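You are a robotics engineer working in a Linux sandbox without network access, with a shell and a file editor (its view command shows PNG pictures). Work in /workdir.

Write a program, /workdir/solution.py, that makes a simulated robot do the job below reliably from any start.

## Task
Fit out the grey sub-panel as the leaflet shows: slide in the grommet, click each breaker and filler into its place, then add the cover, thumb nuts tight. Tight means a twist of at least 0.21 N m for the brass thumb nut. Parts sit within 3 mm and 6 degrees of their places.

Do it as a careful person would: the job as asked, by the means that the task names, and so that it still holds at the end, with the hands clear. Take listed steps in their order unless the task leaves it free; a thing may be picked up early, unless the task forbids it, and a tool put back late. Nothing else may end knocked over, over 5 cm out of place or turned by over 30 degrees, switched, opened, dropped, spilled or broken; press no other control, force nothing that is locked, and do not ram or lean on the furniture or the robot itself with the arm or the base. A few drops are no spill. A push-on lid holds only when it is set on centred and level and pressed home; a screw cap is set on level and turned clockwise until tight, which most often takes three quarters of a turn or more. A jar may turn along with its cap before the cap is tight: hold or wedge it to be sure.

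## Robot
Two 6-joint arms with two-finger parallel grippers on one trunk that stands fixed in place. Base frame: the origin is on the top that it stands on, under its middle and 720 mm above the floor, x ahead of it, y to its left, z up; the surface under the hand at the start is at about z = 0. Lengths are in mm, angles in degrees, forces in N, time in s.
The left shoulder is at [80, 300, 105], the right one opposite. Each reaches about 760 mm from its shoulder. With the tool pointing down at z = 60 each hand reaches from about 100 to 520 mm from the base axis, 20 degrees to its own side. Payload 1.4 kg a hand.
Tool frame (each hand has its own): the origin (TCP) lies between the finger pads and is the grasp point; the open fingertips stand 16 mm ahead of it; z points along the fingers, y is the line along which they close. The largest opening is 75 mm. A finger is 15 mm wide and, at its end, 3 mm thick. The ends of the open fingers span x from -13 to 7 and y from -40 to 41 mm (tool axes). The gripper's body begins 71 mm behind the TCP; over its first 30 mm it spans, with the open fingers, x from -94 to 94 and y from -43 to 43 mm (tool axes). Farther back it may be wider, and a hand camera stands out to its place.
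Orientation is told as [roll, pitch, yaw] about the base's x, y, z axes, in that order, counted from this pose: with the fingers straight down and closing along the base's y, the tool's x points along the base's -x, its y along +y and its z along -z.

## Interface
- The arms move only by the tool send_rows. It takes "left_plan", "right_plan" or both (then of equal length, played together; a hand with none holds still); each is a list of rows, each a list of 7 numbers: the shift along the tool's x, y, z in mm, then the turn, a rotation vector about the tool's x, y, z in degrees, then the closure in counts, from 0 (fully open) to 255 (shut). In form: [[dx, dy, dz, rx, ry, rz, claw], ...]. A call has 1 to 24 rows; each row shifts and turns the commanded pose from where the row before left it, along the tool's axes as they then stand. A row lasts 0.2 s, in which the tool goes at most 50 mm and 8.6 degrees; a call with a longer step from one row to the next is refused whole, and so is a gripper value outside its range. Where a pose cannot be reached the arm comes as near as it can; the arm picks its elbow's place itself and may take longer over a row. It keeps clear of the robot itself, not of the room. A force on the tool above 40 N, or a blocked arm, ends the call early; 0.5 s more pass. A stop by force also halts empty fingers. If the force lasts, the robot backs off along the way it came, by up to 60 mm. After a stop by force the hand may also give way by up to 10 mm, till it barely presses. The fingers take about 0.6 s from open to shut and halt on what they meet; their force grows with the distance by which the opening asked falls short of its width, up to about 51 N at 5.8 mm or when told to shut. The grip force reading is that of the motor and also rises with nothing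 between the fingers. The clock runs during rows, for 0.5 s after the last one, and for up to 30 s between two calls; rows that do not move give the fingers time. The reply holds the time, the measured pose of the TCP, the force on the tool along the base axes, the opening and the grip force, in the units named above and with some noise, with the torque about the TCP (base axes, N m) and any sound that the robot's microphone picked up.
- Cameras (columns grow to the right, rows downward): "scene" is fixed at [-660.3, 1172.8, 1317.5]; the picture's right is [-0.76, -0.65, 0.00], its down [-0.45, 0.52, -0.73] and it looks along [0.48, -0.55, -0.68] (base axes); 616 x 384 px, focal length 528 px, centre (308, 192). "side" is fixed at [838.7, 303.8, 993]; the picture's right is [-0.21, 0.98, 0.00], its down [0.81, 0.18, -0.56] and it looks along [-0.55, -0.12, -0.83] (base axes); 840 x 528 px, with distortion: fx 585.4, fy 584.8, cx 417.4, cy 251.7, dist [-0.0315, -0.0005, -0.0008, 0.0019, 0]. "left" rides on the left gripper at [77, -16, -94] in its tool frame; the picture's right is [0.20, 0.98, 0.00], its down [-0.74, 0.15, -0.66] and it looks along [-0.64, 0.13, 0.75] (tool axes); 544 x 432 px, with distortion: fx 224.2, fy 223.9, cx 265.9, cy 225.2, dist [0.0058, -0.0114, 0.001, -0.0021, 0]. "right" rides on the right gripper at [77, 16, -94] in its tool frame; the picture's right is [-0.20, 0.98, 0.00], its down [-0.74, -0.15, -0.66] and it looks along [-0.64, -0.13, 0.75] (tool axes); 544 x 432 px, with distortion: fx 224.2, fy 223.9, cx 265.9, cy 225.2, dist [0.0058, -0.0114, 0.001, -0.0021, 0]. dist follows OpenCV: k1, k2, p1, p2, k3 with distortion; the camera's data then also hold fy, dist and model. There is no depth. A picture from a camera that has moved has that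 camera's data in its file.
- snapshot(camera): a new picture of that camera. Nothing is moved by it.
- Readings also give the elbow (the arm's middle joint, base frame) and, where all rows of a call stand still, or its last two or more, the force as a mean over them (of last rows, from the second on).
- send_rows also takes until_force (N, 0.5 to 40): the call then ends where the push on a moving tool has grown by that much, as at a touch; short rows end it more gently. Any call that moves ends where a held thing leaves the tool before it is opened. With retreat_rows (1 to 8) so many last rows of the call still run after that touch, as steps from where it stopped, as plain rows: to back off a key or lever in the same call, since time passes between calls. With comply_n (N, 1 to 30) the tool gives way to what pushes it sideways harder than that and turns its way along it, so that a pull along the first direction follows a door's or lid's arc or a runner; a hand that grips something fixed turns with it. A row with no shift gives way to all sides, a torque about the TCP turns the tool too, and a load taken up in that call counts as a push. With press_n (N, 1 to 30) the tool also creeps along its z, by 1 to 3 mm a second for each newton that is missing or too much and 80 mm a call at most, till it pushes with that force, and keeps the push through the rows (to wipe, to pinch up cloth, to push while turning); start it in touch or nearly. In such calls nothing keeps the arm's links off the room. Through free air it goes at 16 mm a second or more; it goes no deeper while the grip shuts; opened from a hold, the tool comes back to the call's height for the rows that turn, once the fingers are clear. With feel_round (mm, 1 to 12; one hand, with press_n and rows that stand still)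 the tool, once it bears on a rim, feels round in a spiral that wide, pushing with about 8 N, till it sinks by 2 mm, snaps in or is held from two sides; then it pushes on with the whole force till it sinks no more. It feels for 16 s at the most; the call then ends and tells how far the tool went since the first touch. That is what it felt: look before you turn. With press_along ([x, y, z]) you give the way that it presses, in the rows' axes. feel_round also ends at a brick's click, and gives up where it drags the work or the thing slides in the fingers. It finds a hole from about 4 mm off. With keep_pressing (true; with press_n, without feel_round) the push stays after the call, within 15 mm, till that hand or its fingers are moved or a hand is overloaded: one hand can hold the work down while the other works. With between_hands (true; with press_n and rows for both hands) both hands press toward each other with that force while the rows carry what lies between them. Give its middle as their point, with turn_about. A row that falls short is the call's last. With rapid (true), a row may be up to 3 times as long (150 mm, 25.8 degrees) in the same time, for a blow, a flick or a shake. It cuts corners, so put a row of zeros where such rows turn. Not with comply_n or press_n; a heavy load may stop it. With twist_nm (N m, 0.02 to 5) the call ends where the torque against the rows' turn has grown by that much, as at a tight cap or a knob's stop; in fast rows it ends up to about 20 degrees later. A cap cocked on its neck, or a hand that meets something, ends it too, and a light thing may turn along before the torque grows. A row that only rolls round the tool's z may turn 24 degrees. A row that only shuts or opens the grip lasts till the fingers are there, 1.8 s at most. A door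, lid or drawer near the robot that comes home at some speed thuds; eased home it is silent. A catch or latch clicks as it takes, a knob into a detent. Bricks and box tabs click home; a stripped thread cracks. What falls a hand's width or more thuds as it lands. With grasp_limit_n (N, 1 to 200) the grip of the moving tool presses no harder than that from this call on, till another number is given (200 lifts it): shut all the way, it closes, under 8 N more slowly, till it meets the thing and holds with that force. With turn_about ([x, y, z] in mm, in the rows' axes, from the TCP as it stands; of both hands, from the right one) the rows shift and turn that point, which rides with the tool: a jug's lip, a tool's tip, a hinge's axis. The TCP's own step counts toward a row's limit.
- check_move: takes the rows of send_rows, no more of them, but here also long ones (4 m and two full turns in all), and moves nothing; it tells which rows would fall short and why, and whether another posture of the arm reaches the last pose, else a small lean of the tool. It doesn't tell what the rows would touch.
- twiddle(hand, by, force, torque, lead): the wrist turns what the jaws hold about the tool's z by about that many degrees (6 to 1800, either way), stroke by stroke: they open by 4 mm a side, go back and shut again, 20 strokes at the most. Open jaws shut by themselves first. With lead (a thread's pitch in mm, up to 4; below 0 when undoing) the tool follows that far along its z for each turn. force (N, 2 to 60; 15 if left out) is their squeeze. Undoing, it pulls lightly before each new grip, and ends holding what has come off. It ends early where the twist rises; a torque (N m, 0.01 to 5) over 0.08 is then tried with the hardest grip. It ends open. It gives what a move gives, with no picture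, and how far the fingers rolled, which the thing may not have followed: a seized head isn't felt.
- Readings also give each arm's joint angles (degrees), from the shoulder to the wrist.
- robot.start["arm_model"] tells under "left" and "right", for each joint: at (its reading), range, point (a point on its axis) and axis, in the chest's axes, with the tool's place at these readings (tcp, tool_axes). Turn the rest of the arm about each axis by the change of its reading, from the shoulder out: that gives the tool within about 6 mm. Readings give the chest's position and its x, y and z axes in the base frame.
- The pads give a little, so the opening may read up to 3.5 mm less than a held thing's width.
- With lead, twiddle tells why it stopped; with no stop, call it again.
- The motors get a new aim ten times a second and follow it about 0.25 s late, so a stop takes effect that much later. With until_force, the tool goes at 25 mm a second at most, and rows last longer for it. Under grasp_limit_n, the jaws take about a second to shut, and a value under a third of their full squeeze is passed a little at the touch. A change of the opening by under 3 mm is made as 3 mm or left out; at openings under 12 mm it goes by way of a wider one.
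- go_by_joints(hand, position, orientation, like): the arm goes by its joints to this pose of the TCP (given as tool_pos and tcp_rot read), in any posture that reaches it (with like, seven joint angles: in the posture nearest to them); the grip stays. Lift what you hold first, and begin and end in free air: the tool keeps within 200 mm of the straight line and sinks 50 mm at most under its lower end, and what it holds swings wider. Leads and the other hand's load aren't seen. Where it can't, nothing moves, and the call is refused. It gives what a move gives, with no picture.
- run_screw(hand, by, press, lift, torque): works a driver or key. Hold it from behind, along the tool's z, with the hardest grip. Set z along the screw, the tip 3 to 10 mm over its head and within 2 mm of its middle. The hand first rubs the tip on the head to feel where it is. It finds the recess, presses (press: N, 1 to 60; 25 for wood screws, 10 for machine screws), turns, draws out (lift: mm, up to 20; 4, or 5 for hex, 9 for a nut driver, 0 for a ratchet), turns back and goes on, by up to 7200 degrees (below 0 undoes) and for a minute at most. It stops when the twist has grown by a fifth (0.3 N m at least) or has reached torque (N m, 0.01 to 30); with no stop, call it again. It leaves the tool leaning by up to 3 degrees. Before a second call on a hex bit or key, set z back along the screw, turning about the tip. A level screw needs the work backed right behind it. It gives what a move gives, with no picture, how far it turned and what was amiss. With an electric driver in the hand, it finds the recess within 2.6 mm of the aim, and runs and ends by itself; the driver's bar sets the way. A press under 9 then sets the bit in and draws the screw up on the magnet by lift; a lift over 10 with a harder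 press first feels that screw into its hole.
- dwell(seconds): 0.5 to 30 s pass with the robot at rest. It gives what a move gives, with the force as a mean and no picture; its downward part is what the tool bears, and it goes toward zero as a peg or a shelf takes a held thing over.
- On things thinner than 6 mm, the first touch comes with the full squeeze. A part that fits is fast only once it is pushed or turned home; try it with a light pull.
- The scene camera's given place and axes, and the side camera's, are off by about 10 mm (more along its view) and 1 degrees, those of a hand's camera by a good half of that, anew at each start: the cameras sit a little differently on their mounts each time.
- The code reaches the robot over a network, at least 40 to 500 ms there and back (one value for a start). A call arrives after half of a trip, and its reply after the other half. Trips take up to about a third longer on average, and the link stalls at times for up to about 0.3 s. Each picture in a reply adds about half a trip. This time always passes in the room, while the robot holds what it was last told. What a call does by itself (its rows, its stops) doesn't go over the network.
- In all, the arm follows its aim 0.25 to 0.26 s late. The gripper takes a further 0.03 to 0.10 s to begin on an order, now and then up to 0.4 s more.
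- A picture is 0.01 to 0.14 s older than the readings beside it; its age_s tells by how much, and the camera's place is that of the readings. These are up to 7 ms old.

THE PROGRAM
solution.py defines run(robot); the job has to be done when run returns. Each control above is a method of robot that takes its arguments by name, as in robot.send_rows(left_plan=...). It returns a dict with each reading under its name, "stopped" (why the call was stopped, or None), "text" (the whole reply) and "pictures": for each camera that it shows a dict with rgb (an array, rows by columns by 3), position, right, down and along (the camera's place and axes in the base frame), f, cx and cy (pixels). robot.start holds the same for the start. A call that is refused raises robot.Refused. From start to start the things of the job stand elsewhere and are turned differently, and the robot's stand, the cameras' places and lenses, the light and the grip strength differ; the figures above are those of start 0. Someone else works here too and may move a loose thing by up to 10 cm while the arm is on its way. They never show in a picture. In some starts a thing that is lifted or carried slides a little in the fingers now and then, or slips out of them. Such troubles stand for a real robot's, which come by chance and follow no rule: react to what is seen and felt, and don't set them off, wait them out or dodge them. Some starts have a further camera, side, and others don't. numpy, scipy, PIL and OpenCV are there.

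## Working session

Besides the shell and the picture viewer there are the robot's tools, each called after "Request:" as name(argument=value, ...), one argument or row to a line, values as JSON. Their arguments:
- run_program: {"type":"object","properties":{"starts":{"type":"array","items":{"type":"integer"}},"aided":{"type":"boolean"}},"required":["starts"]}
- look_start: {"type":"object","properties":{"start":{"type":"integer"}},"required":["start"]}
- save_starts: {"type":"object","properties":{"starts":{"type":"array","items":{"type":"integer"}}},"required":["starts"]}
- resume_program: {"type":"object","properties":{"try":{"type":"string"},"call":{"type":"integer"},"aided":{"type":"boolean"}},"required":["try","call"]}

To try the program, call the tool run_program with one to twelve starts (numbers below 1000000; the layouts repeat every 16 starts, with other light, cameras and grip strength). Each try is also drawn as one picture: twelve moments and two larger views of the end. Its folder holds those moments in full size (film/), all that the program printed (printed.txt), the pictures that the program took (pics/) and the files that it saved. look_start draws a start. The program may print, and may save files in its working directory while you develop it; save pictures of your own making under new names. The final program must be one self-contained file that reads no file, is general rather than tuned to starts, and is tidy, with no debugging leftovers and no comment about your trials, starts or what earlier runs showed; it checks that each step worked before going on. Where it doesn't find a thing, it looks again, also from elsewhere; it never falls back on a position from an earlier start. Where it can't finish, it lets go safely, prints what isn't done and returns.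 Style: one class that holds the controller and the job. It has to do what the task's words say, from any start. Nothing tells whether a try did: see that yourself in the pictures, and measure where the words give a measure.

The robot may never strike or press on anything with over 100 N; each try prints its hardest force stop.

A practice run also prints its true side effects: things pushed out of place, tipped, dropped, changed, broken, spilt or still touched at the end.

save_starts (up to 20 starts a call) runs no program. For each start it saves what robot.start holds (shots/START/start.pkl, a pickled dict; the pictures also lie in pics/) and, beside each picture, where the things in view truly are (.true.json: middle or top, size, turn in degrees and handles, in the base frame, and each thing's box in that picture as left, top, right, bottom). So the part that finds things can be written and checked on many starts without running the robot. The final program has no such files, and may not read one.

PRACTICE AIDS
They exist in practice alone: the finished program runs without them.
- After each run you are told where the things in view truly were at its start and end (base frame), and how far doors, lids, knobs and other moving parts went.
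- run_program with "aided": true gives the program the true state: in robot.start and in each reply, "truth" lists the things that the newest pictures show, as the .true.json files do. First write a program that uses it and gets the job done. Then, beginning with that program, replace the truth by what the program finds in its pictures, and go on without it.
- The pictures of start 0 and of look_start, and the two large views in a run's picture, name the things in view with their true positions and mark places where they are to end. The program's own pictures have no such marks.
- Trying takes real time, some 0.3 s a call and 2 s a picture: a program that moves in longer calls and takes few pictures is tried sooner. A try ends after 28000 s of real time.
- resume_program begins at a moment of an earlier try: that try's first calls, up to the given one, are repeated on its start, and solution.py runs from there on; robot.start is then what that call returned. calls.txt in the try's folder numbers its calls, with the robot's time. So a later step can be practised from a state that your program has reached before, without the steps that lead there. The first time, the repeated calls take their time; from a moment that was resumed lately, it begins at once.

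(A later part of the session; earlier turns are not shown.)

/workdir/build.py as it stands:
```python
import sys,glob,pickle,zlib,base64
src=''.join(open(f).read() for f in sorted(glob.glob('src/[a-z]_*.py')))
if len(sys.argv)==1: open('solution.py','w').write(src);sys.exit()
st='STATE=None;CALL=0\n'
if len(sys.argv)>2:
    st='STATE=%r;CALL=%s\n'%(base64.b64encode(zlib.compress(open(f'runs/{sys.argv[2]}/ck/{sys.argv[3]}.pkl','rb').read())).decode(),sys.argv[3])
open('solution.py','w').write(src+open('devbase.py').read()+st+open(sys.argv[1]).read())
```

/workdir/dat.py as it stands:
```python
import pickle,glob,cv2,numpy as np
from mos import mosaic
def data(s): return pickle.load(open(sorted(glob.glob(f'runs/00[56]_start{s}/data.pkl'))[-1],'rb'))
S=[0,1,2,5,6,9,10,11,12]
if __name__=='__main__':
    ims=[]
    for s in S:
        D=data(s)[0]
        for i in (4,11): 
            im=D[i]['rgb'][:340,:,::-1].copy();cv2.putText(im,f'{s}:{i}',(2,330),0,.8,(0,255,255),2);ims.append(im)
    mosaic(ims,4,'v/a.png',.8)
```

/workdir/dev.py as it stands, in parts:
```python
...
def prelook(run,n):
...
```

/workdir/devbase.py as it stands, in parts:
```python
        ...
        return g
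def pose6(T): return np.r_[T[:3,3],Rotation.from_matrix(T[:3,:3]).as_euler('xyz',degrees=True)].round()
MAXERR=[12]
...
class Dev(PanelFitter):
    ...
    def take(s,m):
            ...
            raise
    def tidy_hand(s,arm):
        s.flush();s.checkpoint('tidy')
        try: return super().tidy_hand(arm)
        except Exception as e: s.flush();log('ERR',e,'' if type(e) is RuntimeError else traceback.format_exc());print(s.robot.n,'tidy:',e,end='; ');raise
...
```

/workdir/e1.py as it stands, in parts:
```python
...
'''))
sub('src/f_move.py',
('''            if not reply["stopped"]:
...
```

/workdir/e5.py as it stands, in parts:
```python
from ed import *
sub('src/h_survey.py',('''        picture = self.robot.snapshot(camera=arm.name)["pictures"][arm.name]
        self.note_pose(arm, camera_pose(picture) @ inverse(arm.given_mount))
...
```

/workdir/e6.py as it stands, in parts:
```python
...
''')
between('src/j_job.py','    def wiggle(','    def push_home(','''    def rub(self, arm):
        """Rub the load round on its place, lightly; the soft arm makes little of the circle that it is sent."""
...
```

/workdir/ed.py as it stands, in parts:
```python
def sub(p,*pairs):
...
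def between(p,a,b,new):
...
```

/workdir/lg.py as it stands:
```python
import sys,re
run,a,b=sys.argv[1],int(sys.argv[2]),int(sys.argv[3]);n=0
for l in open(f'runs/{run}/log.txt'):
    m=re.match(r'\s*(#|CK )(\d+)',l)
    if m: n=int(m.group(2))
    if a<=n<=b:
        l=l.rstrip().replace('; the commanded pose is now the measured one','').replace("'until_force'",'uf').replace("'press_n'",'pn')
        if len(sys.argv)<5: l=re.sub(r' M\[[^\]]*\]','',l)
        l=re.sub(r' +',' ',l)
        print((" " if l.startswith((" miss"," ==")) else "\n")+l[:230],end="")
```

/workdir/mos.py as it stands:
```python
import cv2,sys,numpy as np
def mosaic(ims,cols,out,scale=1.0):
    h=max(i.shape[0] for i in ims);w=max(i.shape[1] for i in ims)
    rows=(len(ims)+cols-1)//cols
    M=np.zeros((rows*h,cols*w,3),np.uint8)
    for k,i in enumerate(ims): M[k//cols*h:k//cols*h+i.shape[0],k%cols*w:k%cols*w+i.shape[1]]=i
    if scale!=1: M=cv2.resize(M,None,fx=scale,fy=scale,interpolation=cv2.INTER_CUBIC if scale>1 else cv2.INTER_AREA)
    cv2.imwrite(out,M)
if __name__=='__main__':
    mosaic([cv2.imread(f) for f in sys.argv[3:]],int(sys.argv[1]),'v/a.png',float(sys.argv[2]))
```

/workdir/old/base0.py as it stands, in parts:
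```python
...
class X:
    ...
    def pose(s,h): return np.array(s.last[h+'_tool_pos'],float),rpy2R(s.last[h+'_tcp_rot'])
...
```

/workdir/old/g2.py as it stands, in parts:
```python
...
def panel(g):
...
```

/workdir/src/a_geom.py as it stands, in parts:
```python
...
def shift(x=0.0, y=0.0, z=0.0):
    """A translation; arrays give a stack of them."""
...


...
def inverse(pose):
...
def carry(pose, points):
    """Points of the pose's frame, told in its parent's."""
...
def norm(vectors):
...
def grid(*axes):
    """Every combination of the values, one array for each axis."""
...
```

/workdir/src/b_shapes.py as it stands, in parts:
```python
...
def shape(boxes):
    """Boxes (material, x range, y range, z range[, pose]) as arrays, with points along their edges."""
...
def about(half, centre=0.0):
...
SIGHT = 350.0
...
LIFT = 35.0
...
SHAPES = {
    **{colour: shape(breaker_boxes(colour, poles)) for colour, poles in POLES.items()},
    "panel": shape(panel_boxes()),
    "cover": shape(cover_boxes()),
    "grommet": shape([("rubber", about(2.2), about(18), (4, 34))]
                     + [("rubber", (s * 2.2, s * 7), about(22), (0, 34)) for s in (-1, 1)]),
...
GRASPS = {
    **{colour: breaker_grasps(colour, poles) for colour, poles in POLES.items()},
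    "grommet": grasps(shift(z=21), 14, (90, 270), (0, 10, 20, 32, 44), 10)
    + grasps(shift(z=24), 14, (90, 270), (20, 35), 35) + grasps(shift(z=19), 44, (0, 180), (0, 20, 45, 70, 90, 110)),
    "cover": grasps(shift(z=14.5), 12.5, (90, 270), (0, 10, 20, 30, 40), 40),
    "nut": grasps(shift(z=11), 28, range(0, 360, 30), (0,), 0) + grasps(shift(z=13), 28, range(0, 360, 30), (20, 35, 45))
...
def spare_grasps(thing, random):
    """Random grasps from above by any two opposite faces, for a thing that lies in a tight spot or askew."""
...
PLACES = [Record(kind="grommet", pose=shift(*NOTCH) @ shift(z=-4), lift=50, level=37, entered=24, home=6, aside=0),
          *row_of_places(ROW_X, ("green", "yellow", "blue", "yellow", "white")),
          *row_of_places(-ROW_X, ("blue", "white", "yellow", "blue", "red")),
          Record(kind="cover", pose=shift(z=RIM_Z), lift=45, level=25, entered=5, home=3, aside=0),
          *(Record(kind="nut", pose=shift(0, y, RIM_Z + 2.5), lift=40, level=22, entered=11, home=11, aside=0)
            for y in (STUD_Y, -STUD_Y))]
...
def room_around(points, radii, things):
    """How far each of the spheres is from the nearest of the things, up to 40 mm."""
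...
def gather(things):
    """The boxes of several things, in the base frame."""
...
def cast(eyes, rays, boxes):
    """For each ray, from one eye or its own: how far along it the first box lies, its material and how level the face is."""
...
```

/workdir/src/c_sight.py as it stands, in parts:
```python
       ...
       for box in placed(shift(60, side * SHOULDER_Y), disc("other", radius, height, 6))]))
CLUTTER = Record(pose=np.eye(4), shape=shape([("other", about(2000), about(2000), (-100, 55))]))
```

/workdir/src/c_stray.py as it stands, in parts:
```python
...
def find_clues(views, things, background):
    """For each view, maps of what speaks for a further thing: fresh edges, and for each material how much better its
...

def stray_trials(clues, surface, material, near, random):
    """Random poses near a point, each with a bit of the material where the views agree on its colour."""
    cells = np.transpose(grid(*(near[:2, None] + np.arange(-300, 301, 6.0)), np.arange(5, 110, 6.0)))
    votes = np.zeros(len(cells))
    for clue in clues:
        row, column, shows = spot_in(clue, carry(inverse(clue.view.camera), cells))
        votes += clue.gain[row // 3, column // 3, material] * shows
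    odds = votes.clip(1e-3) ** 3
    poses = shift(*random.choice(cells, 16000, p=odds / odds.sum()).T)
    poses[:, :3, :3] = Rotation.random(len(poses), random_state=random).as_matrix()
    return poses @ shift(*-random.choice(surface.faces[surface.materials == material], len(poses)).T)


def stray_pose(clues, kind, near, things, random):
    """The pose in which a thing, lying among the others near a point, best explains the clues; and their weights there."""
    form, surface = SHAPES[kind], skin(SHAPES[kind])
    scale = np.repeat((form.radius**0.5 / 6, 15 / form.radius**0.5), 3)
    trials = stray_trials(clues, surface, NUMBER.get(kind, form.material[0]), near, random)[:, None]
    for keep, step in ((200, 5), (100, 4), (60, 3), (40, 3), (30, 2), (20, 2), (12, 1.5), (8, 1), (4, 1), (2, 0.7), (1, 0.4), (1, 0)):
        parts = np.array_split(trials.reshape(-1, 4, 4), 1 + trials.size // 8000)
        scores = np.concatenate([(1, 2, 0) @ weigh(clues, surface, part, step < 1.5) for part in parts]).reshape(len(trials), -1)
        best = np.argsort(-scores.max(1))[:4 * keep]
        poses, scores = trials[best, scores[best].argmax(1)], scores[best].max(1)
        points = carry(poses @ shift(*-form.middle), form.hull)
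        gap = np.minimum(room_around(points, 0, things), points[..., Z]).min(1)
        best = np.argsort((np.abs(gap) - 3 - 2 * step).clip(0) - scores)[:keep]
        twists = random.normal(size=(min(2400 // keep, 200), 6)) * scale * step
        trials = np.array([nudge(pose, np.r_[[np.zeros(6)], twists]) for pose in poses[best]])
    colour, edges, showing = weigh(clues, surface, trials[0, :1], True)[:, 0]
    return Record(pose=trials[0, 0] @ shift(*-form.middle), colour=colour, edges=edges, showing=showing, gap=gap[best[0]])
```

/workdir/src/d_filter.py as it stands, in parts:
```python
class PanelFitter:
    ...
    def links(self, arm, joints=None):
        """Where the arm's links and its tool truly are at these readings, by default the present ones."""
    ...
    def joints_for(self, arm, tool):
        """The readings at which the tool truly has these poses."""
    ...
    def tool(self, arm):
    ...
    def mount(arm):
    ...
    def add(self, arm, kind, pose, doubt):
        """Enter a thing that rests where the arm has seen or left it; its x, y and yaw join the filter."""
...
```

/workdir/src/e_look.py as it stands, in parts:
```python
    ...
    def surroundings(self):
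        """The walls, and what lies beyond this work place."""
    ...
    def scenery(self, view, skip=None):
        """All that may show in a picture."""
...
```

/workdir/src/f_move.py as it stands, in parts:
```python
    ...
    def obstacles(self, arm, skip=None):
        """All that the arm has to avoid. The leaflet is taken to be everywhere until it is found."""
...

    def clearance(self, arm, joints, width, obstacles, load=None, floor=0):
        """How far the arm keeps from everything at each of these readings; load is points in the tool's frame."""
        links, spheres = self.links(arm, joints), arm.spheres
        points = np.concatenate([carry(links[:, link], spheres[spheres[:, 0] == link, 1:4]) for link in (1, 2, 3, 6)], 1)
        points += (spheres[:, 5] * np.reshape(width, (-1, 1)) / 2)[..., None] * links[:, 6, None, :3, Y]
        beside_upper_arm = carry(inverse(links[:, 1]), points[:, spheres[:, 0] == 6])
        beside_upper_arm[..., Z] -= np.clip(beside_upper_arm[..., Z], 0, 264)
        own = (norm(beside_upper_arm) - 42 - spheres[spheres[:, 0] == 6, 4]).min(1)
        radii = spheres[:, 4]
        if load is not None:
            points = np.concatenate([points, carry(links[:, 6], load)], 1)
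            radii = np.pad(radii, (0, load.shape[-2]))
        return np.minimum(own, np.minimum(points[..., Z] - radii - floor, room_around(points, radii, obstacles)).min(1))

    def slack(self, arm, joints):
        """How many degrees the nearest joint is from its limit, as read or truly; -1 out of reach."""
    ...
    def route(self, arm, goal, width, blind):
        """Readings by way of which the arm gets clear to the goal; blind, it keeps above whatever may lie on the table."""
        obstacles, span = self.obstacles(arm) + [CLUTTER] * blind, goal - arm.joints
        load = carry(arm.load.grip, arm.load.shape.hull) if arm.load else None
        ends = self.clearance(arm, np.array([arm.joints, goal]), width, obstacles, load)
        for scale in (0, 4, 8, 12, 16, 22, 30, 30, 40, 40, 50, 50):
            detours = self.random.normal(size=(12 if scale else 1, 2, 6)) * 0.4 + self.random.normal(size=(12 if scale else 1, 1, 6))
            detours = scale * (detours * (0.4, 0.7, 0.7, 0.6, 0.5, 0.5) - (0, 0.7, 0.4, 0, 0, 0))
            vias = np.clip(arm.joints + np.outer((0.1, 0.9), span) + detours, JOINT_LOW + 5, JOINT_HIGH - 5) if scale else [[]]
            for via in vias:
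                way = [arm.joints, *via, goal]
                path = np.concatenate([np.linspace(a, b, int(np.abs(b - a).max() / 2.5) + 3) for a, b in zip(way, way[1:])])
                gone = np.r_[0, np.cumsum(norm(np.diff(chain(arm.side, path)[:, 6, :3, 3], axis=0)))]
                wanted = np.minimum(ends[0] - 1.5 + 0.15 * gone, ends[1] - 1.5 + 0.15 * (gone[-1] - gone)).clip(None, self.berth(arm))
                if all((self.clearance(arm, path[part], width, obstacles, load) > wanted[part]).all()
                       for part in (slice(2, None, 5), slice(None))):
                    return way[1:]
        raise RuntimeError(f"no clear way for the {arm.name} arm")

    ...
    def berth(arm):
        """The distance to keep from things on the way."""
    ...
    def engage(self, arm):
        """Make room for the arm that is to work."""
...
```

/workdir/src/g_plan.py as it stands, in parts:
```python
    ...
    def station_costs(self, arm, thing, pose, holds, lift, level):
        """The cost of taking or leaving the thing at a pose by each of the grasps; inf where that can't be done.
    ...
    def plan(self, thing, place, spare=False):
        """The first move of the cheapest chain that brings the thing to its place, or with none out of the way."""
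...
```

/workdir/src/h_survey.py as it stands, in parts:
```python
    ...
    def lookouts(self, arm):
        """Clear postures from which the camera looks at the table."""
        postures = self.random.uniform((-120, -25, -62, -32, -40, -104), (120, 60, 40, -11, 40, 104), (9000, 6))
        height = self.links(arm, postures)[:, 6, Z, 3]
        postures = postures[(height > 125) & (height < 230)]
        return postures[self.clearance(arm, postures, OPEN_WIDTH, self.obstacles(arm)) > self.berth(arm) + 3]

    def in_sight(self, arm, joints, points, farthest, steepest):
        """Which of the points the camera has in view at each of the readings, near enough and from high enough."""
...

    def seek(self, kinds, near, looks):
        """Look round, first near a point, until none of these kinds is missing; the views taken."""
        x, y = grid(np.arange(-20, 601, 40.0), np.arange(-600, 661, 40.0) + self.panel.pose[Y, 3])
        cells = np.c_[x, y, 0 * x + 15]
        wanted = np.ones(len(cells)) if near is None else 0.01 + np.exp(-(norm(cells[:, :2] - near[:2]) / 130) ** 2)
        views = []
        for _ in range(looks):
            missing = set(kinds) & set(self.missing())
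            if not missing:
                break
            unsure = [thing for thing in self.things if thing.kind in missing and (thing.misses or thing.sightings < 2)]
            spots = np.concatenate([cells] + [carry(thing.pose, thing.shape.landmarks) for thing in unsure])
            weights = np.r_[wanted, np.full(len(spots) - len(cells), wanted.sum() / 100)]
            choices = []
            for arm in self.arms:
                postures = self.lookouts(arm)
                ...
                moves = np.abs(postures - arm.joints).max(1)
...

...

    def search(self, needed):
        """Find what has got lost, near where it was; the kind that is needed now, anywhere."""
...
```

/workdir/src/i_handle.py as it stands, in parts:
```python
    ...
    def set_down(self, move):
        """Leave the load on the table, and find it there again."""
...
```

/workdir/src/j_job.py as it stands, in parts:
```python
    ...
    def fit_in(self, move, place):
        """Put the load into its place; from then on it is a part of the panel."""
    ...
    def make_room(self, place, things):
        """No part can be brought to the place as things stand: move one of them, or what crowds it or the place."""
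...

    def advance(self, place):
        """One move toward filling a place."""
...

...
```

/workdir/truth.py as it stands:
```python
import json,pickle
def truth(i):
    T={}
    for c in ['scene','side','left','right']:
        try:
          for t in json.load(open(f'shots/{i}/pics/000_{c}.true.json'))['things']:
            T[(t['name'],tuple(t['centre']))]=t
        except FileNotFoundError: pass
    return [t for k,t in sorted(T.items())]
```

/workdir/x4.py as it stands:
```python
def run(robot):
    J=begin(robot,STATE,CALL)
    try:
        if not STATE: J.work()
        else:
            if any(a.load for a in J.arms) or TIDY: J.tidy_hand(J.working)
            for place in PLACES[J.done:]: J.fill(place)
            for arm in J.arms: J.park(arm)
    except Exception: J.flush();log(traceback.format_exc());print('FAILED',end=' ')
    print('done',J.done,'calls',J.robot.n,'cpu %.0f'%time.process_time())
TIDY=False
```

```bash
cd /workdir; for s in 0 2 7; do echo == $s; grep "ERR\|TAKE\|SHOVE\|STRAY\|DROP\|entered" runs/026_start$s/log.txt | cut -c1-200 | sed 's/  */ /g' | head -40; done
```

```text
== 0
TAKE grommet66 left tilt 0 w 14 at [175. 609. 0. 0. 0. 178.] -> [192. 138. 22. 0. 0. -1.] last True cost 9
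DROP grommet [-74. -17. 108.]
ERR the grommet has slipped out of the fingers 
STRAY? grommet [226. 118. 146.] [80, 82, 84, 86, 88, 90, 92, 94] truth [((233.0, 119.0, 28.0), 61)]
 STRAY= [410. 239. 20.] tilt 81 colour 0.4 edges 1.2 showing 2.9 gap -1.4 [413. 223. 17. -73. 60. 27.]
 entered True
TAKE green6 left tilt 160 w 61 at [470. 188. 25. 90. -0. -32.] -> [390. 627. 25. 90. -0. 10.] last False cost 8
TAKE grommet69 left tilt 0 w 44 at [414. 223. 17. -73. 60. 27.] -> [ 485. 547. 7. -147. 90. 0.] last False cost 77
ERR the fingers do not hold the grommet as they should 
STRAY? grommet [414. 223. 17.] [125, 127, 129, 131, 133, 135, 137, 139] truth [((233.0, 119.0, 28.0), 61)]
 STRAY= [202. -89. 19.] tilt 134 colour 1.2 edges 0.7 showing 0.6 gap -1.9 [ 191. -95. 31. -163. 43. -127.]
 entered False
ERR no grommet is found 
STRAY? grommet [414. 223. 17.] [196, 198, 200, 202, 204, 206, 208, 210] truth [((233.0, 119.0, 28.0), 61)]
 STRAY= [ 99. 353. 17.] tilt 138 colour 1.1 edges 1.7 showing 4.6 gap -1.0 [ 87. 353. 30. -178. 42. -179.]
 entered True
SHOVE grommet86 left at [ 87. 353. 30. -178. 42. -179.] -> [ 197. 351. 30. -178. 42. -179.] room 4.7
STRAY? grommet [ 71. 405. 30.] [221, 223, 225, 227, 229, 231, 233, 235] truth []
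 STRAY= [ 88. 352. 7.] tilt 98 colour 1.2 edges 2.0 showing 5.4 gap -4.5 [ 71. 352. 9. 153. 80. 152.]
 entered True
TAKE cover61 left tilt 0 w 12 at [299. 418. 0. 0. 0. -85.] -> [217. 552. 0. 0. 0. 28.] last False cost 7
TAKE cover88 left tilt 0 w 12 at [217. 552. 0. 0. 0. 29.] -> [ 335. 442. 0. 0. 0. -103.] last False cost 7
TAKE cover89 left tilt 0 w 12 at [ 336. 444. 0. 0. 0. -103.] -> [200. 529. 0. 0. 0. 27.] last False cost 7
SHOVE cover90 left at [200. 527. 0. 0. 0. 28.] -> [199. 482. 0. 0. 0. 28.] room 6.0
TAKE cover91 left tilt 0 w 12 at [191. 511. 0. 0. 0. 27.] -> [ 353. 434. 0. 0. 0. -105.] last False cost 7
TAKE cover92 left tilt 10 w 12 at [ 353. 435. 0. 0. 0. -105.] -> [215. 530. 0. 0. 0. -50.] last False cost 7
TAKE cover93 left tilt 0 w 60 at [216. 533. 0. 0. 0. -50.] -> [355. 438. 0. 0. 0. 74.] last False cost 14
ERR no way is found to bring a grommet to its place 
ERR no way is found to bring a grommet to its place 
ERR no way is found to bring a grommet to its place 
ERR no way is found to bring a grommet to its place 
== 2
TAKE grommet55 left tilt 35 w 14 at [414. 760. 0. 0. 0. -30.] -> [ 313. 575. 0. 0. 0. -104.] last False cost 18
TAKE grommet60 left tilt 0 w 14 at [ 314. 577. 0. 0. 0. -104.] -> [190. 342. 22. 0. 0. 1.] last True cost 9
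TAKE green7 left tilt 75 w 58 at [ 249. 128. 25. 90. 0. -150.] -> [ 400. 577. 25. 90. 0. -124.] last False cost 29
TAKE green61 left tilt 42 w 58 at [ 400. 577. 25. 90. 0. -124.] -> [342. 578. 0. 0. 0. 58.] last False cost 17
TAKE green62 left tilt 0 w 58 at [343. 579. 0. 0. 0. 58.] -> [ 341. 395. 14. 0. 0. -179.] last True cost 8
TAKE yellow25 right tilt 45 w 58 at [333. -40. 12. 90. -0. -64.] -> [ 315. -41. 0. 0. 0. -163.] last False cost 19
TAKE yellow63 left tilt 0 w 58 at [ 317. -41. 0. 0. 0. -163.] -> [ 341. 358. 14. 0. 0. -179.] last True cost 9
TAKE blue65 left tilt 0 w 58 at [378. 207. 0. 0. 0. 2.] -> [342. 332. 14. 0. 0. 1.] last True cost 9
DROP blue [79. 59. 94.]
ERR the blue has slipped out of the fingers 
STRAY? blue [375. 405. 136.] [262, 264, 266, 268, 270, 272, 274, 276] truth [((386.0, 397.0, 82.0), 51)]
 STRAY= [387. 403. 79.] tilt 51 colour 4.4 edges 2.6 showing 5.3 gap -1.5 [ 363. 402. 60. -0. -51. -179.]
 entered True
TAKE blue77 left tilt 45 w 24 at [ 363. 402. 60. -0. -51. -179.] -> [394. 545. 0. 0. 0. 179.] last False cost 17
TAKE blue78 left tilt 0 w 58 at [397. 548. 0. 0. 0. 180.] -> [342. 332. 14. 0. 0. 1.] last True cost 8
TAKE yellow8 left tilt 180 w 61 at [424. 135. 12. 90. 0. 26.] -> [ 474. 61. 12. 90. 0. -130.] last False cost 29
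TAKE yellow79 left tilt 45 w 58 at [ 474. 62. 12. 90. 0. -130.] -> [442. 534. 0. 0. 0. 60.] last False cost 20
TAKE yellow80 left tilt 0 w 58 at [442. 535. 0. 0. 0. 60.] -> [342. 307. 14. 0. 0. 1.] last True cost 9
DROP yellow [ 76. 113. 91.]
ERR the yellow has slipped out of the fingers 
STRAY? yellow [371. 459. 136.] [385, 387, 389, 391, 393, 395, 397, 399] truth [((340.0, 353.0, 45.0), 0), ((372.0, 399.0, 71.0), 105), ((373.0, 388.0, 71.0), 122)]
 STRAY= [373. 404. 70.] tilt 104 colour 0.2 edges 1.4 showing 6.4 gap -0.1 [ 365. 433. 77. -110. -44. -152.]
 entered False
TAKE yellow24 left tilt 90 w 58 at [ 56. -73. 12. 90. 0. 68.] -> [294. 23. 12. 90. 0. 17.] last False cost 32
STRAY? yellow [371. 459. 136.] [472, 474, 476, 478, 480, 482, 484, 486] truth [((340.0, 353.0, 45.0), 0), ((372.0, 399.0, 71.0), 105)]
 STRAY= [372. 404. 69.] tilt 106 colour 1.6 edges 1.8 showing 5.8 gap -1.3 [ 365. 432. 77. -111. -43. -151.]
 entered True
SHOVE yellow95 left at [ 365. 432. 77. -111. -43. -151.] -> [ 364. 477. 77. -111. -43. -151.] room 6.2
TAKE yellow94 right tilt 45 w 58 at [294. 24. 12. 90. 0. 18.] -> [ 332. -72. 0. 0. 0. -156.] last False cost 21
TAKE yellow97 left tilt 8 w 58 at [ 332. -71. 0. 0. 0. -157.] -> [ 342. 307. 14. 0. 0. -179.] last True cost 11
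== 7
TAKE grommet44 left tilt 10 w 14 at [139. 449. 0. 0. 0. 128.] -> [190. 137. 22. 0. 0. -2.] last True cost 11
TAKE green35 right tilt 42 w 58 at [ 454. -218. 25. 90. 0. -101.] -> [ 356. -87. 0. 0. 0. -159.] last False cost 20
TAKE green51 left tilt 8 w 58 at [ 357. -85. 0. 0. 0. -159.] -> [343. 183. 14. 0. 0. 178.] last True cost 11
ERR the fingers do not get to the green 
TAKE green51 left tilt 16 w 58 at [ 357. -86. 0. 0. 0. -159.] -> [343. 183. 14. 0. 0. 178.] last True cost 11
TAKE yellow6 right tilt 90 w 58 at [ 73. -75. 12. 90. -0. 97.] -> [ 128. -127. 12. 90. -0. -173.] last False cost 30
TAKE yellow18 right tilt 180 w 61 at [ 196. -207. 12. 90. -0. 116.] -> [ 274. -151. 12. 90. 0. -4.] last False cost 30
TAKE yellow57 left tilt 45 w 58 at [ 127. -127. 12. 90. 0. -173.] -> [179. 461. 0. 0. 0. 63.] last False cost 21
TAKE yellow59 left tilt 0 w 58 at [182. 461. 0. 0. 0. 64.] -> [342. 145. 14. 0. 0. -2.] last True cost 8
DROP yellow [53. 12. 90.]
ERR the yellow has slipped out of the fingers 
STRAY? yellow [353. 145. 131.] [264, 266, 268, 270, 272, 274, 276, 278] truth [((221.0, 143.0, 42.0), 141)]
 STRAY= [222. 139. 36.] tilt 126 colour -2.0 edges 2.3 showing 6.5 gap -3.2 [ 198. 134. 55. -127. 6. -83.]
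 entered True
TAKE yellow64 left tilt 120 w 58 at [ 198. 134. 55. -127. 6. -83.] -> [ 384. -87. 44. -127. 6. 109.] last False cost 97
ERR the yellow has slipped out of the fingers 
TAKE yellow58 right tilt 45 w 58 at [ 275. -151. 12. 90. 0. -4.] -> [ 139. -124. 0. 0. 0. -127.] last False cost 19
ERR the yellow has slipped out of the fingers 
TAKE yellow66 right tilt 45 w 58 at [ 270. -148. 12. 90. 0. -2.] -> [ 137. -126. 0. 0. 0. -118.] last False cost 19
TAKE yellow67 left tilt 0 w 58 at [ 135. -124. 0. 0. 0. -119.] -> [342. 145. 14. 0. 0. 178.] last True cost 9
TAKE blue11 right tilt 90 w 58 at [ 79. 106. 12. 90. -0. 113.] -> [ 174. -217. 12. 90. 0. 172.] last False cost 30
TAKE blue68 left tilt 45 w 58 at [ 174. -218. 12. 90. 0. 172.] -> [186. 427. 0. 0. 0. 56.] last False cost 21
TAKE blue69 left tilt 0 w 58 at [187. 428. 0. 0. 0. 56.] -> [341. 120. 14. 0. 0. -2.] last True cost 8
DROP blue [ -4. -26. 90.]
ERR the blue has slipped out of the fingers 
TAKE blue79 right tilt 16 w 58 at [298. 128. 0. 0. 0. -74.] -> [341. 120. 14. 0. 0. -2.] last True cost 17
ERR the blue is not where it was 
STRAY? blue [298. 127. 0.] [460, 462, 464, 466, 468, 470, 472, 474] truth [((286.0, 129.0, 44.0), 56), ((437.0, 104.0, 12.0), 90)]
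 STRAY= [287. 123. 42.] tilt 57 colour -0.1 edges 4.3 showing 9.0 gap -2.2 [263. 113. 26. -57. -8. -72.]
 entered True
TAKE blue103 left tilt 0 w 58 at [263. 113. 26. -57. -8. -72.] -> [ 112. 117. 0. 0. 0. -114.] last False cost 23
TAKE blue104 left tilt 0 w 58 at [ 114. 117. 0. 0. 0. -117.] -> [341. 120. 14. 0. 0. 178.] last True cost 9
TAKE yellow14 right tilt 60 w 58 at [ -16. -100. 12. 90. 0. 55.] -> [ 146. -115. 12. 90. -0. -76.] last False cost 29
TAKE yellow105 right tilt 45 w 58 at [ 144. -118. 12. 90. 0. -77.] -> [ 151. -126. 0. 0. 0. -164.] last False cost 19
TAKE yellow106 left tilt 0 w 58 at [ 149. -126. 0. 0. 0. -164.] -> [340. 94. 14. 0. 0. 178.] last True cost 9
DROP yellow [ 81. 46. 106.]
ERR the yellow has slipped out of the fingers 
STRAY? yellow [384. 174. 149.] [584, 586, 588, 590, 592, 594, 596, 598] truth [((340.0, 153.0, 45.0), 1), ((469.0, 147.0, 25.0), 101)]
 STRAY= [470. 136. 23.] tilt 100 colour 10.6 edges 2.9 showing 7.7 gap -1.0 [ 482. 109. 29. -101. 23. 19.]
 entered True
```

```bash
cd /workdir && cat t48.py; cat ovs.py; cat dev.py | head -40; python3 ovs.py 026_start0 4 0.5 80 82 84 86 88 90 92 94
```

```text
from dev import *
from mos import mosaic
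def scene(run,a,count):
    vs=[];truth={}
    for n in [n for n in looks(run) if n>a][:count]:
        J,arm,pic=prelook(run,n);J.discover=lambda v:None;v=J.look(arm);v.n=n;v.others=[J.body(o) for o in J.arms if o is not arm]+J.surroundings();vs.append(v)
        for t in J.truth or []: truth[(t['name'],*np.round(np.array(t['centre'][:2])/10))]=t
    known=[t for t in J.things if t.sightings>1 and not t.misses]
    return J,vs,known,list(truth.values())
def show(vs,kind,T,k=6):
    out=[]
    for v in vs:
        c=pixels_of(v,carry(T,SHAPES[kind].middle[None]))[0]
        if not sample(v.clear,c[None])[0]>.5: continue
        e=SHAPES[kind].edges[::2];p=carry(T,e[:,:3]);e=p[cast(v.camera[:3,3],p-v.camera[:3,3],gather([Record(shape=SHAPES[kind],pose=T)]))[0]>.996]
        out.append(crop(v,c,str(v.n),2 if kind!='cover' else 1,110,[(pixels_of(v,e),np.ones(len(e)))]))
    return (out+[np.zeros((220,220,3),np.uint8)]*k)[:k]
if __name__=='__main__':
    ims=[]
    for run,a,kind in(('025_start9',208,'yellow'),('016_start10',217,'yellow'),('025_start12',1622,'blue'),('025_start4',797,'yellow')):
        J,vs,sc,tr=scene(run,a,8);t=time.time();maps=list(find_clues(vs,sc));t1=time.time()
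        r=stray_pose(maps,kind,J.lost_at,sc,J.random);T=r.pose;s=np.array([r.colour,r.edges,r.showing,r.gap]);print(run,J.lost_at,carry(T,SHAPES[kind].middle[None])[0],s,'%.1f %.1f'%(t1-t,time.time()-t1),[(x['centre'],x['tilt']) for x in tr if kind in x['name']])
        ims+=show(vs,kind,T)
    mosaic(ims,6,'v/a.png',1)
import sys,cv2,glob
from mos import mosaic
run=sys.argv[1];cols=int(sys.argv[2]);sc=float(sys.argv[3]);box=[int(v) for v in sys.argv[4].split(',')] if ',' in sys.argv[4] else None
ims=[]
for n in sys.argv[5 if box else 4:]:
    im=cv2.imread(f'runs/{run}/ov/{n}.jpg')
    if box: im=im[box[1]:box[3],box[0]:box[2]].copy();cv2.putText(im,n,(2,im.shape[0]-6),0,.6,(0,255,255),2)
    ims.append(im)
mosaic(ims,cols,'v/a.png',sc)
import glob,pickle,time,sys
from dat import *
exec(''.join(open(f).read() for f in sorted(glob.glob('src/[a-y]_*.py'))))
np.set_printoptions(precision=2,suppress=True,linewidth=200)
def fake(D):
    st=dict(D[0]['read']);st['pictures']={'left':D[0],'right':D[1]};return Record(start=st)
def drawfit(view,fits,s=1.0,text='',rows=350):
    im=cv2.resize((255*np.clip(view.rgb[:,:,::-1],0,1)**.8).astype(np.uint8),None,fx=s,fy=s,interpolation=cv2.INTER_CUBIC)
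    for u,ok in fits:
        for p,w in zip(u,ok): cv2.circle(im,tuple((((p+.5)*s-.5)*16).astype(int).tolist()),12,(0,255,0) if w else (0,0,255),-1,cv2.LINE_AA,4)
    im=im[:int(rows*s)].copy();cv2.putText(im,text,(2,im.shape[0]-6),0,.6,(0,255,255),2);return im
def dots(view,fit): return edge_pixels(view,fit.edges,fit.pose)[1],fit.agrees
from truth import truth
KIND={'blue':'blue','yellow':'yellow','red':'red','green':'green','white':'white','black':'grommet','grey':'cover','brass':'nut','leaflet':'leaflet'}
def true_things(s):
    out=[]
    for t in truth(s%16):
        k=KIND.get(t['name'].split()[0])
        if not k: continue
        x,y,z=t['centre'];a=t['yaw']
        if k in POLES and t['tilt']>45: T=shift(x,y,POLES[k]*PITCH/2-.4)@turn(Z,a+180*(k=='white'))@turn(Y,90)@turn(Z,90)@shift(z=-SHAPES[k].middle[2])
        elif k=='leaflet': T=shift(x,y)@turn(Z,a+90)@shift(-96.5)
        else: T=shift(x,y)@turn(Z,a+90*(k in('cover','grommet')))
        out.append((k,T))
    return out
def calibrate(s,verbose=False):
    D=data(s)[0];J=PanelFitter(fake(D));out=[];ab=J.absorb
    def absorb(view,thing,fit,floor):
        if thing and thing.kind=='panel':
            w=twist_between(thing.pose,fit.pose);out.append('%s%.1f/%.1f'%(view.arm.name[0],norm(w[:3]),norm(w[3:])))
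        ab(view,thing,fit,floor)
    J.absorb=absorb
    for i,d in enumerate(D):
        J.read(d['read']);arm=J.arms[d['hand']=='left'];v=J.view_of(arm,d)
        ok=arm.panel_looks>=2 and J.track(v,J.panel) or J.seek_panel(v)
        arm.panel_looks+=ok
    J.absorb=ab
    if verbose: print(s,' '.join(out));print('  ',J.panel.pose[:2,3],J.arms[0].errors[:6],J.arms[1].errors[:6],np.sqrt(np.diag(J.covariance))[:6])
    return J,D
import zlib
```

View /workdir/v/a.png

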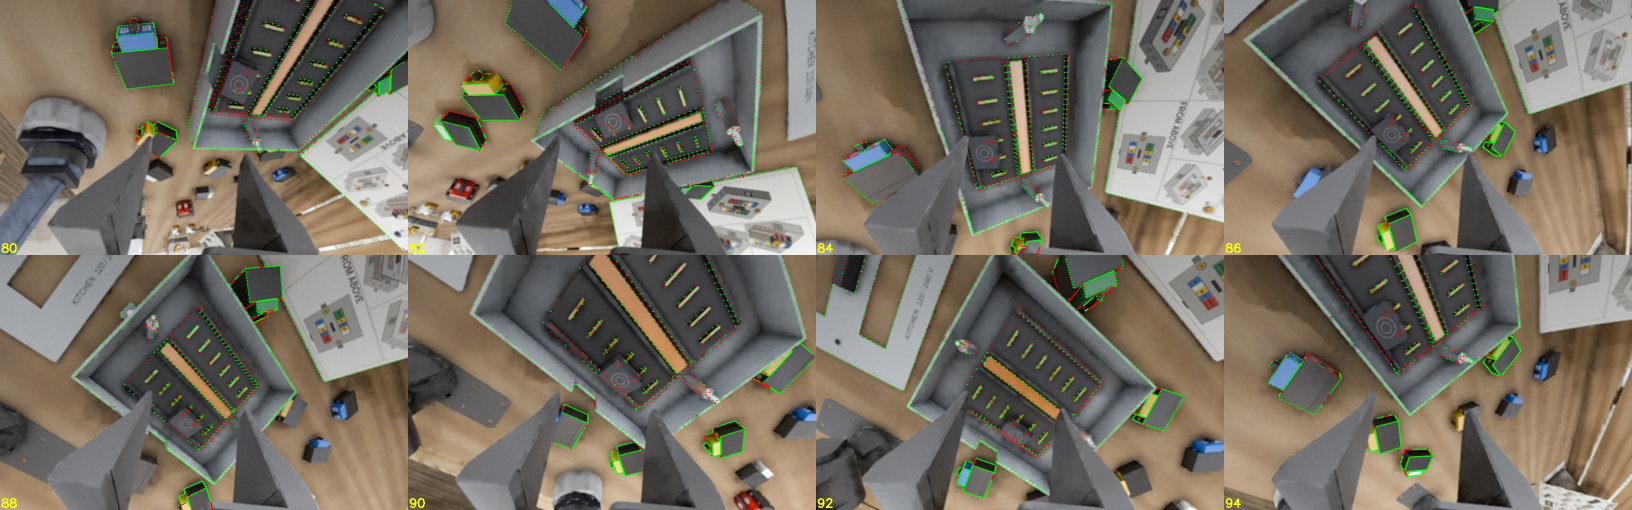

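```bash
cd /workdir && sed -n 40,70p dev.py; grep -n "^CK" runs/026_start2/log.txt | tail -8; python3 ovs.py 026_start2 4 0.5 472 474 476 478 480 482 484 486
```

```text
import zlib
def looks(run): return sorted(int(f.split('/')[-1][:-4]) for f in glob.glob(f'runs/{run}/lk/*.pkl'))
def state(run,n,kind='ck'):
    J=PanelFitter.__new__(PanelFitter);J.__dict__.update(pickle.load(open(f'runs/{run}/ck/{n}.pkl','rb')));return refresh(J)
def refresh(J):
    if not hasattr(J,"robot"): J.robot=Record()
    J.robot.check_move=lambda **k:{"text":""}
    for t in J.things+[a.load for a in J.arms if a.load]: t.__dict__.setdefault('stray',False)
    J.__dict__.setdefault('losses',[])
    for a in J.arms: a.spheres=arm_spheres(a.side)
    return J
def prelook(run,n):
    pre,name,pic,tr=pickle.loads(zlib.decompress(open(f'runs/{run}/lk/{n}.pkl','rb').read()));J=PanelFitter.__new__(PanelFitter);J.__dict__.update(pickle.loads(pre))
    J.robot=Record(snapshot=lambda camera:{'pictures':{name:pic}});J.truth=tr;return refresh(J),J.arms[name=='left'],pic
def crop(v,c,text='',z=3,h=100,fits=()):
    im=drawfit(v,fits,z,rows=432);im=cv2.copyMakeBorder(im,h,h,h,h,0);c=(np.array(c)*z).astype(int).clip(0,(544*z,432*z))+h;im=im[c[1]-h:c[1]+h,c[0]-h:c[0]+h].copy()
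    for i,t in enumerate(text.split('\n')): cv2.putText(im,t,(2,12+13*i),0,.42,(0,255,255))
    return im
454:CK 319 advance 4 yellow missing [] t593 cpu 81
489:CK 342 advance 4 yellow missing [] t632 cpu 89
521:CK 365 advance 4 yellow missing [] t667 cpu 94
550:CK 383 tidy t700 cpu 99
551:CK 383 advance 4 yellow missing ['yellow'] t700 cpu 99
650:CK 470 advance 4 yellow missing ['yellow'] t879 cpu 145
684:CK 494 advance 4 yellow missing ['yellow'] t933 cpu 162
723:CK 524 advance 4 yellow missing [] t991 cpu 170
```

View /workdir/v/a.png

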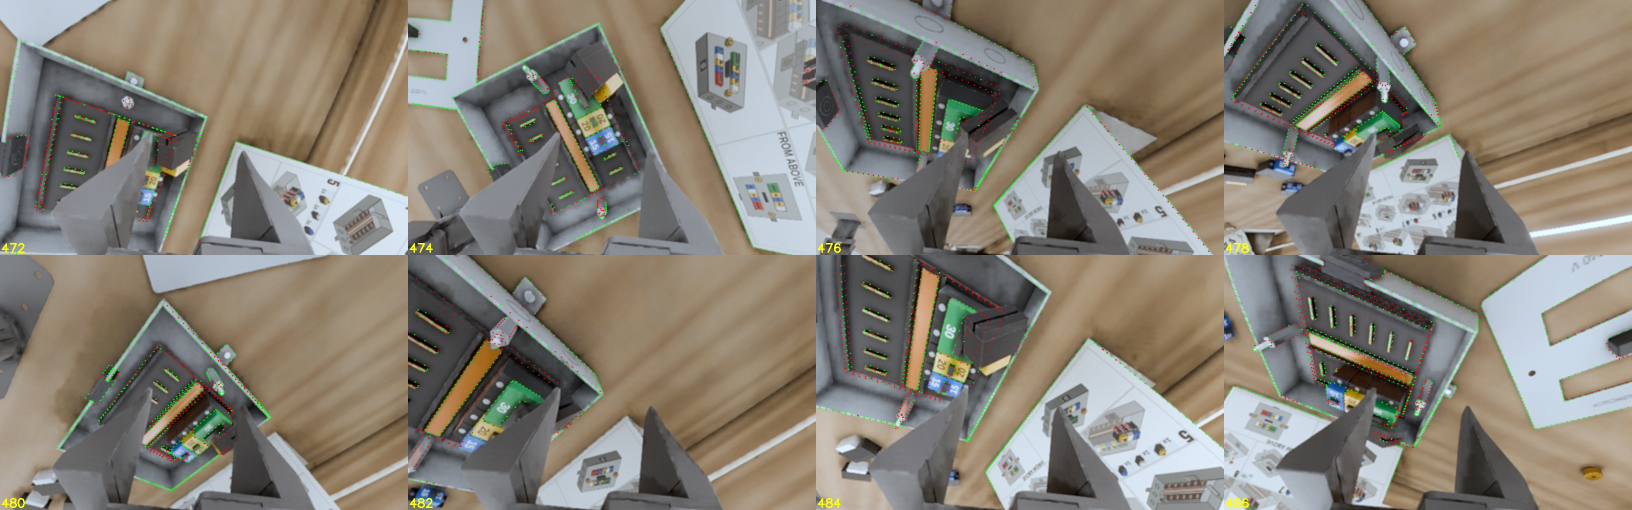

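```bash
cd /workdir && export OMP_NUM_THREADS=1 OPENBLAS_NUM_THREADS=1 && cat > t51.py <<'EOF'
from dev import *
def P(p): 
    T=shift(*p[:3]);T[:3,:3]=Rotation.from_euler('xyz',p[3:],degrees=True).as_matrix();return T
J,arm,pic=prelook('026_start2',486)
t=J.add(arm,'yellow',P([365,432,77,-111,-43,-151]),(1,1,2));t.sightings=2;t.stray=True
print(J.panel.pose[:3,3])
holds=GRASPS['yellow']+spare_grasps(t,J.random);print(len(holds))
holds=[h for h in holds if (t.pose@h.tool)[Z,Z]<-.65];print(len(holds))
for a in J.arms:
    c=J.station_costs(a,t,t.pose,holds,LIFT,0);print(a.name,np.isfinite(c).sum(),np.sort(c)[:5], (J.slack(a,J.joints_for(a,t.pose@np.array([h.tool for h in holds])))>1).sum())
t0=time.time();m=J.plan(t,PLACES[4],True);print(m and m.cost,time.time()-t0)
m=J.plan(t,None,True);print(m and m.cost,time.time()-t0)
EOF
python3 t51.py; grep -n "^CK" runs/026_start2/log.txt | tail -3; python3 lg.py 026_start2 486 497 | cut -c1-200
```

```text
[296.62 344.07   0.  ]
889
795
right 0 [inf inf inf inf inf] 0
left 43 [0.64 0.65 0.73 0.85 0.97] 287
None 0.8285133838653564
25.82068111233551 2.409381628036499
650:CK 470 advance 4 yellow missing ['yellow'] t879 cpu 145
684:CK 494 advance 4 yellow missing ['yellow'] t933 cpu 162
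723:CK 524 advance 4 yellow missing [] t991 cpu 170

 #486 look l pan4:0.59/0.2 cov51:0.81/0.4 lea21:0.91/1.9
STRAY? yellow [371. 459. 136.] [472, 474, 476, 478, 480, 482, 484, 486] truth [((340.0, 353.0, 45.0), 0), ((372.0, 399.0, 71.0), 105)]
 STRAY= [372. 404. 69.] tilt 106 colour 1.6 edges 1.8 showing 5.8 gap -1.3 [ 365. 432. 77. -111. -43. -151.]
 entered True
SHOVE yellow95 left at [ 365. 432. 77. -111. -43. -151.] -> [ 364. 477. 77. -111. -43. -151.] room 6.2
 #487 l 3 t920 F[0.4, -0.7, 0.3] w0.0
 #488 l 11 t923 F[-0.5, -0.4, -0.6] w0.0
 #489 look l pan4:0.67/0.5 lea21:1.00/2.7 blu6:0.79/0.2
 #490 l 2 t924 F[0.5, -0.4, -0.3] w0.0  miss [ 0.8 -0.6 1.8 -0.2 -0. -0.2]
 #491 l 5 {uf: 15} t927 F[-0.4, 0.1, -0.2] w0.0  miss [0.5 0.1 0.6 0.1 0. 0.4]
 #492 l 2 t928 F[3.0, -0.3, 1.1] w0.0  miss [-0.1 0.4 -1.6 0.3 0. -0.1]
 #493 l 7 {uf: 15} t931 F[-0.4, -0.2, 0.5] w0.0  miss [-1.6 -0.4 -1.7 0.2 0.6 -0.1]
 #494 l 7 t933 F[-0.6, 0.4, -1.2] w0.0  miss [-0.2 1.6 -1.4 -0.2 0.1 -0.1]
CK 494 advance 4 yellow missing ['yellow'] t933 cpu 162
 #495 l 7 t936 F[0.9, 0.9, 0.1] w74.9
 #496 look l pan4:0.78/0.6 yel95:0.06/0.2! lea21:0.88/1.0
 #497 l 6 t939 F[-0.6, 0.8, -0.1] w74.9
```

```bash
cd /workdir && export OMP_NUM_THREADS=1 OPENBLAS_NUM_THREADS=1 && cp -r src old/src_ctx7 && python3 - <<'EOF'
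from ed import *
between('src/h_survey.py','    def seek(self, kinds','    def search(self','''    def look_from_best(self, worth):
        """Look from the posture, of either arm, that is worth the most for the way to it; the arm, that posture and the view."""
        choices = []
        for arm in self.arms:
            postures = self.lookouts(arm)
            moves = np.abs(postures - arm.joints).max(1)
            merits = worth(arm, postures) * (moves > 15) / (200 + moves + 100 * (arm is not self.working))
            choices.append((merits.max(), arm, postures[merits.argmax()]))
        _, arm, posture = max(choices, key=lambda choice: choice[0])
        self.engage(arm)
        return arm, posture, self.visit(arm, posture)

    def seek(self, kinds, near, looks):
        """Look round, first near a point, until none of these kinds is missing; the views taken."""
        x, y = grid(np.arange(-20, 601, 40.0), np.arange(-600, 661, 40.0) + self.panel.pose[Y, 3])
        cells = np.c_[x, y, 0 * x + 15]
        wanted = np.ones(len(cells)) if near is None else 0.01 + np.exp(-(norm(cells[:, :2] - near[:2]) / 130) ** 2)
        views = []
        for _ in range(looks):
            missing = set(kinds) & set(self.missing())
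            if not missing:
                break
            unsure = [thing for thing in self.things if thing.kind in missing and (thing.misses or thing.sightings < 2)]
            spots = np.concatenate([cells] + [carry(thing.pose, thing.shape.landmarks) for thing in unsure])
            weights = np.r_[wanted, np.full(len(spots) - len(cells), wanted.sum() / 100)]
            arm, posture, view = self.look_from_best(lambda arm, postures: self.in_sight(arm, postures, spots, SIGHT, 0.55) @ weights)
            seen = self.in_sight(arm, posture[None], cells, SIGHT, 0.55)[0]
            wanted[seen] *= 0.7
            if view:
                eye = view.camera[:3, 3]
                wanted[seen] *= np.where(cast(eye, cells[seen] - eye, gather(self.scenery(view)))[0] > 1, 0.3, 1)
                views.append(view)
        return views

    def inspect(self, point):
        """Views of what is at a point, from near by and from different sides."""
        views, eyes, around = [], [point], point + np.transpose(grid(*[(-25, 25)] * 3))

        def worth(arm, postures):
            cameras = (self.links(arm, postures)[:, 6] @ self.mount(arm))[:, :3, 3]
            apart = norm(cameras[:, None] - eyes).min(1).clip(None, 130)
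            return self.in_sight(arm, postures, around, SIGHT, 0.7).mean(1) ** 4 * apart / norm(cameras - point) ** 2

        for _ in range(5):
            arm, posture, view = self.look_from_best(worth)
            eyes.append((self.links(arm, posture)[6] @ self.mount(arm))[:3, 3])
            views += [view] * bool(view)
        return views

    def seek_stray(self, kind, near, views):
        """Enter a lost thing that lies askew, or on another, if the views and some closer ones show it."""
        sure = [thing for thing in self.things if thing.sightings > 1 and not thing.misses]
        clues = list(find_clues(views, sure, self.surroundings()))
        near = carry(stray_pose(clues, kind, near, 300, sure, self.random).pose, SHAPES[kind].middle[None])[0]
        views = self.inspect(near)
        if kind not in self.missing() or not views:
            return
        found = stray_pose(list(find_clues(views, sure, self.surroundings())), kind, near, SHAPES[kind].radius + 30, sure, self.random)
        if found.edges > max(1, 0.27 * found.showing) and found.showing > 1.5 and abs(found.gap) < 6:
            outline = carry(found.pose, SHAPES[kind].footprint)
            self.things = [thing for thing in self.things if thing.sightings > 1 and not thing.misses
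                           or thing.kind != kind and room_around(outline, 0, [thing]).min() > 0]
            thing = self.add(self.working, kind, found.pose, (1, 1, 2))
            thing.sightings, thing.stray = 2, True

''')
sub('src/c_stray.py',('def stray_trials(clues, surface, material, near, random):','def stray_trials(clues, surface, material, near, reach, random):'),
('np.arange(-300, 301, 6.0)), np.arange(5, 110, 6.0)','np.arange(-reach, reach, 6.0)), np.arange(5, 110, 6.0)'),
('def stray_pose(clues, kind, near, things, random):','def stray_pose(clues, kind, near, reach, things, random):'),
('form.material[0]), near, random)[:, None]','form.material[0]), near, reach, random)[:, None]'))
sub('src/c_sight.py',('''CLUTTER = Record(pose=np.eye(4), shape=shape([("other", about(2000), about(2000), (-100, 55))]))
''',''))
sub('src/f_move.py',('''    def clearance(self,''','''    def clutter(self):
        """Where something unknown may lie: low on the table and, while a thing is lost, on the panel."""
        boxes = [("other", about(2000), about(2000), (-100, 55))]
        if self.losses:
            boxes.append(("other", about(108), about(125), (0, 110), self.panel.pose))
        return [Record(shape=shape([box]), pose=np.eye(4)) for box in boxes]

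    def clearance(self,'''),('[CLUTTER] * blind','self.clutter() * blind'))
sub('src/h_survey.py',('OPEN_WIDTH, self.obstacles(arm)) > self.berth(arm) + 3]','OPEN_WIDTH, self.obstacles(arm) + self.clutter()) > self.berth(arm) + 3]'))
between('src/j_job.py','    def advance(self','    def tidy_hand','''    def astray(self):
        """The things that have fallen askew or into the panel."""
        return [thing for thing in self.things if thing.kind in GRASPS and thing.sightings > 1 and not thing.misses and (
            thing.stray or (np.abs(carry(inverse(self.panel.pose) @ thing.pose, thing.shape.middle[None])[0, :2]) < (108, 125)).all())]

    def advance(self, place):
        """One move toward filling a place. What has gone astray is seen to first."""
        self.search(place.kind)
        astray = self.astray()[:1]
        things = astray or [thing for thing in self.things if thing.kind == place.kind and thing.sightings and not thing.misses]
        if not things:
            raise RuntimeError(f"no {place.kind} is found")
        tries = [(place, False), (place, True)] * (things[0].kind == place.kind) + [(None, True)] * len(astray)
        for aim, spare in tries:
            moves = [move for thing in things if (move := self.plan(thing, aim, spare))]
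            if moves:
                move = min(moves, key=lambda move: move.cost)
                self.take(move)
                return self.fit_in(move, place) if move.last else self.set_down(move)
        return self.make_room(place, things)

''')
sub('devbase.py',("def pose6(T): return","import warnings;warnings.filterwarnings('ignore','Gimbal')\ndef pose6(T): return"))
EOF
grep -n CLUTTER src/*; cat > t52.py <<'EOF'
from dev import *
J,arm,pic=prelook('026_start2',486);J.losses=[('yellow',np.array([371,459,136.]))]
def visit(a,q): a.joints=q;c=(J.tool(a)@J.mount(a))[:3,3];print(a.name,q.round(),c.round(),norm(c-p).round());return None
J.visit=visit;J.engage=lambda a:None
for p in np.array([(372,404,69.),(200,300,30.),(480,100,10.)]): t=time.time();J.inspect(p);print(time.time()-t)
print(J.astray())
EOF
python3 t52.py
```

```text
left [ 26.  18. -19. -13. -16.   8.] [313. 377. 266.] 208.0
left [  5.  14.  -6. -28.   8. -78.] [381. 461. 260.] 199.0
left [  6.  -0.   7. -12.  38. -86.] [292. 468. 344.] 293.0
left [ 24.  26. -18. -21. -14.  52.] [427. 343. 249.] 197.0
left [ 19.  -4.   9. -16.  18.  89.] [371. 311. 241.] 196.0
1.418302297592163
left [ 48. -23.  32. -18. -33.  27.] [180. 302. 267.] 238.0
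left [  7.  -8.  12. -14.   8.  71.] [306. 221. 259.] 264.0
left [ 11. -24.  27. -23. -17.  52.] [217. 213. 279.] 264.0
left [ 46.  -4.  20. -17. -26.  74.] [319. 383. 283.] 292.0
left [ 35. -24.  29. -23. -12.  53.] [238. 286. 260.] 233.0
1.301103115081787
left [-36.  40. -43. -13.  20.   3.] [352. 102. 211.] 239.0
left [-22.  41. -43. -14.  -8. -31.] [417. 208. 205.] 231.0
left [-44.  29. -17. -30.  16. -78.] [437. 131. 231.] 227.0
left [-50.  43. -39. -29.  35. -85.] [457.  52. 282.] 277.0
left [ -23.   28.  -23.  -22.  -18. -102.] [518. 220. 213.] 239.0
1.3642606735229492
[]
```

```bash
cd /workdir && python3 build.py x4.py && python3 -c "import solution"
```

```text
(no output)
```

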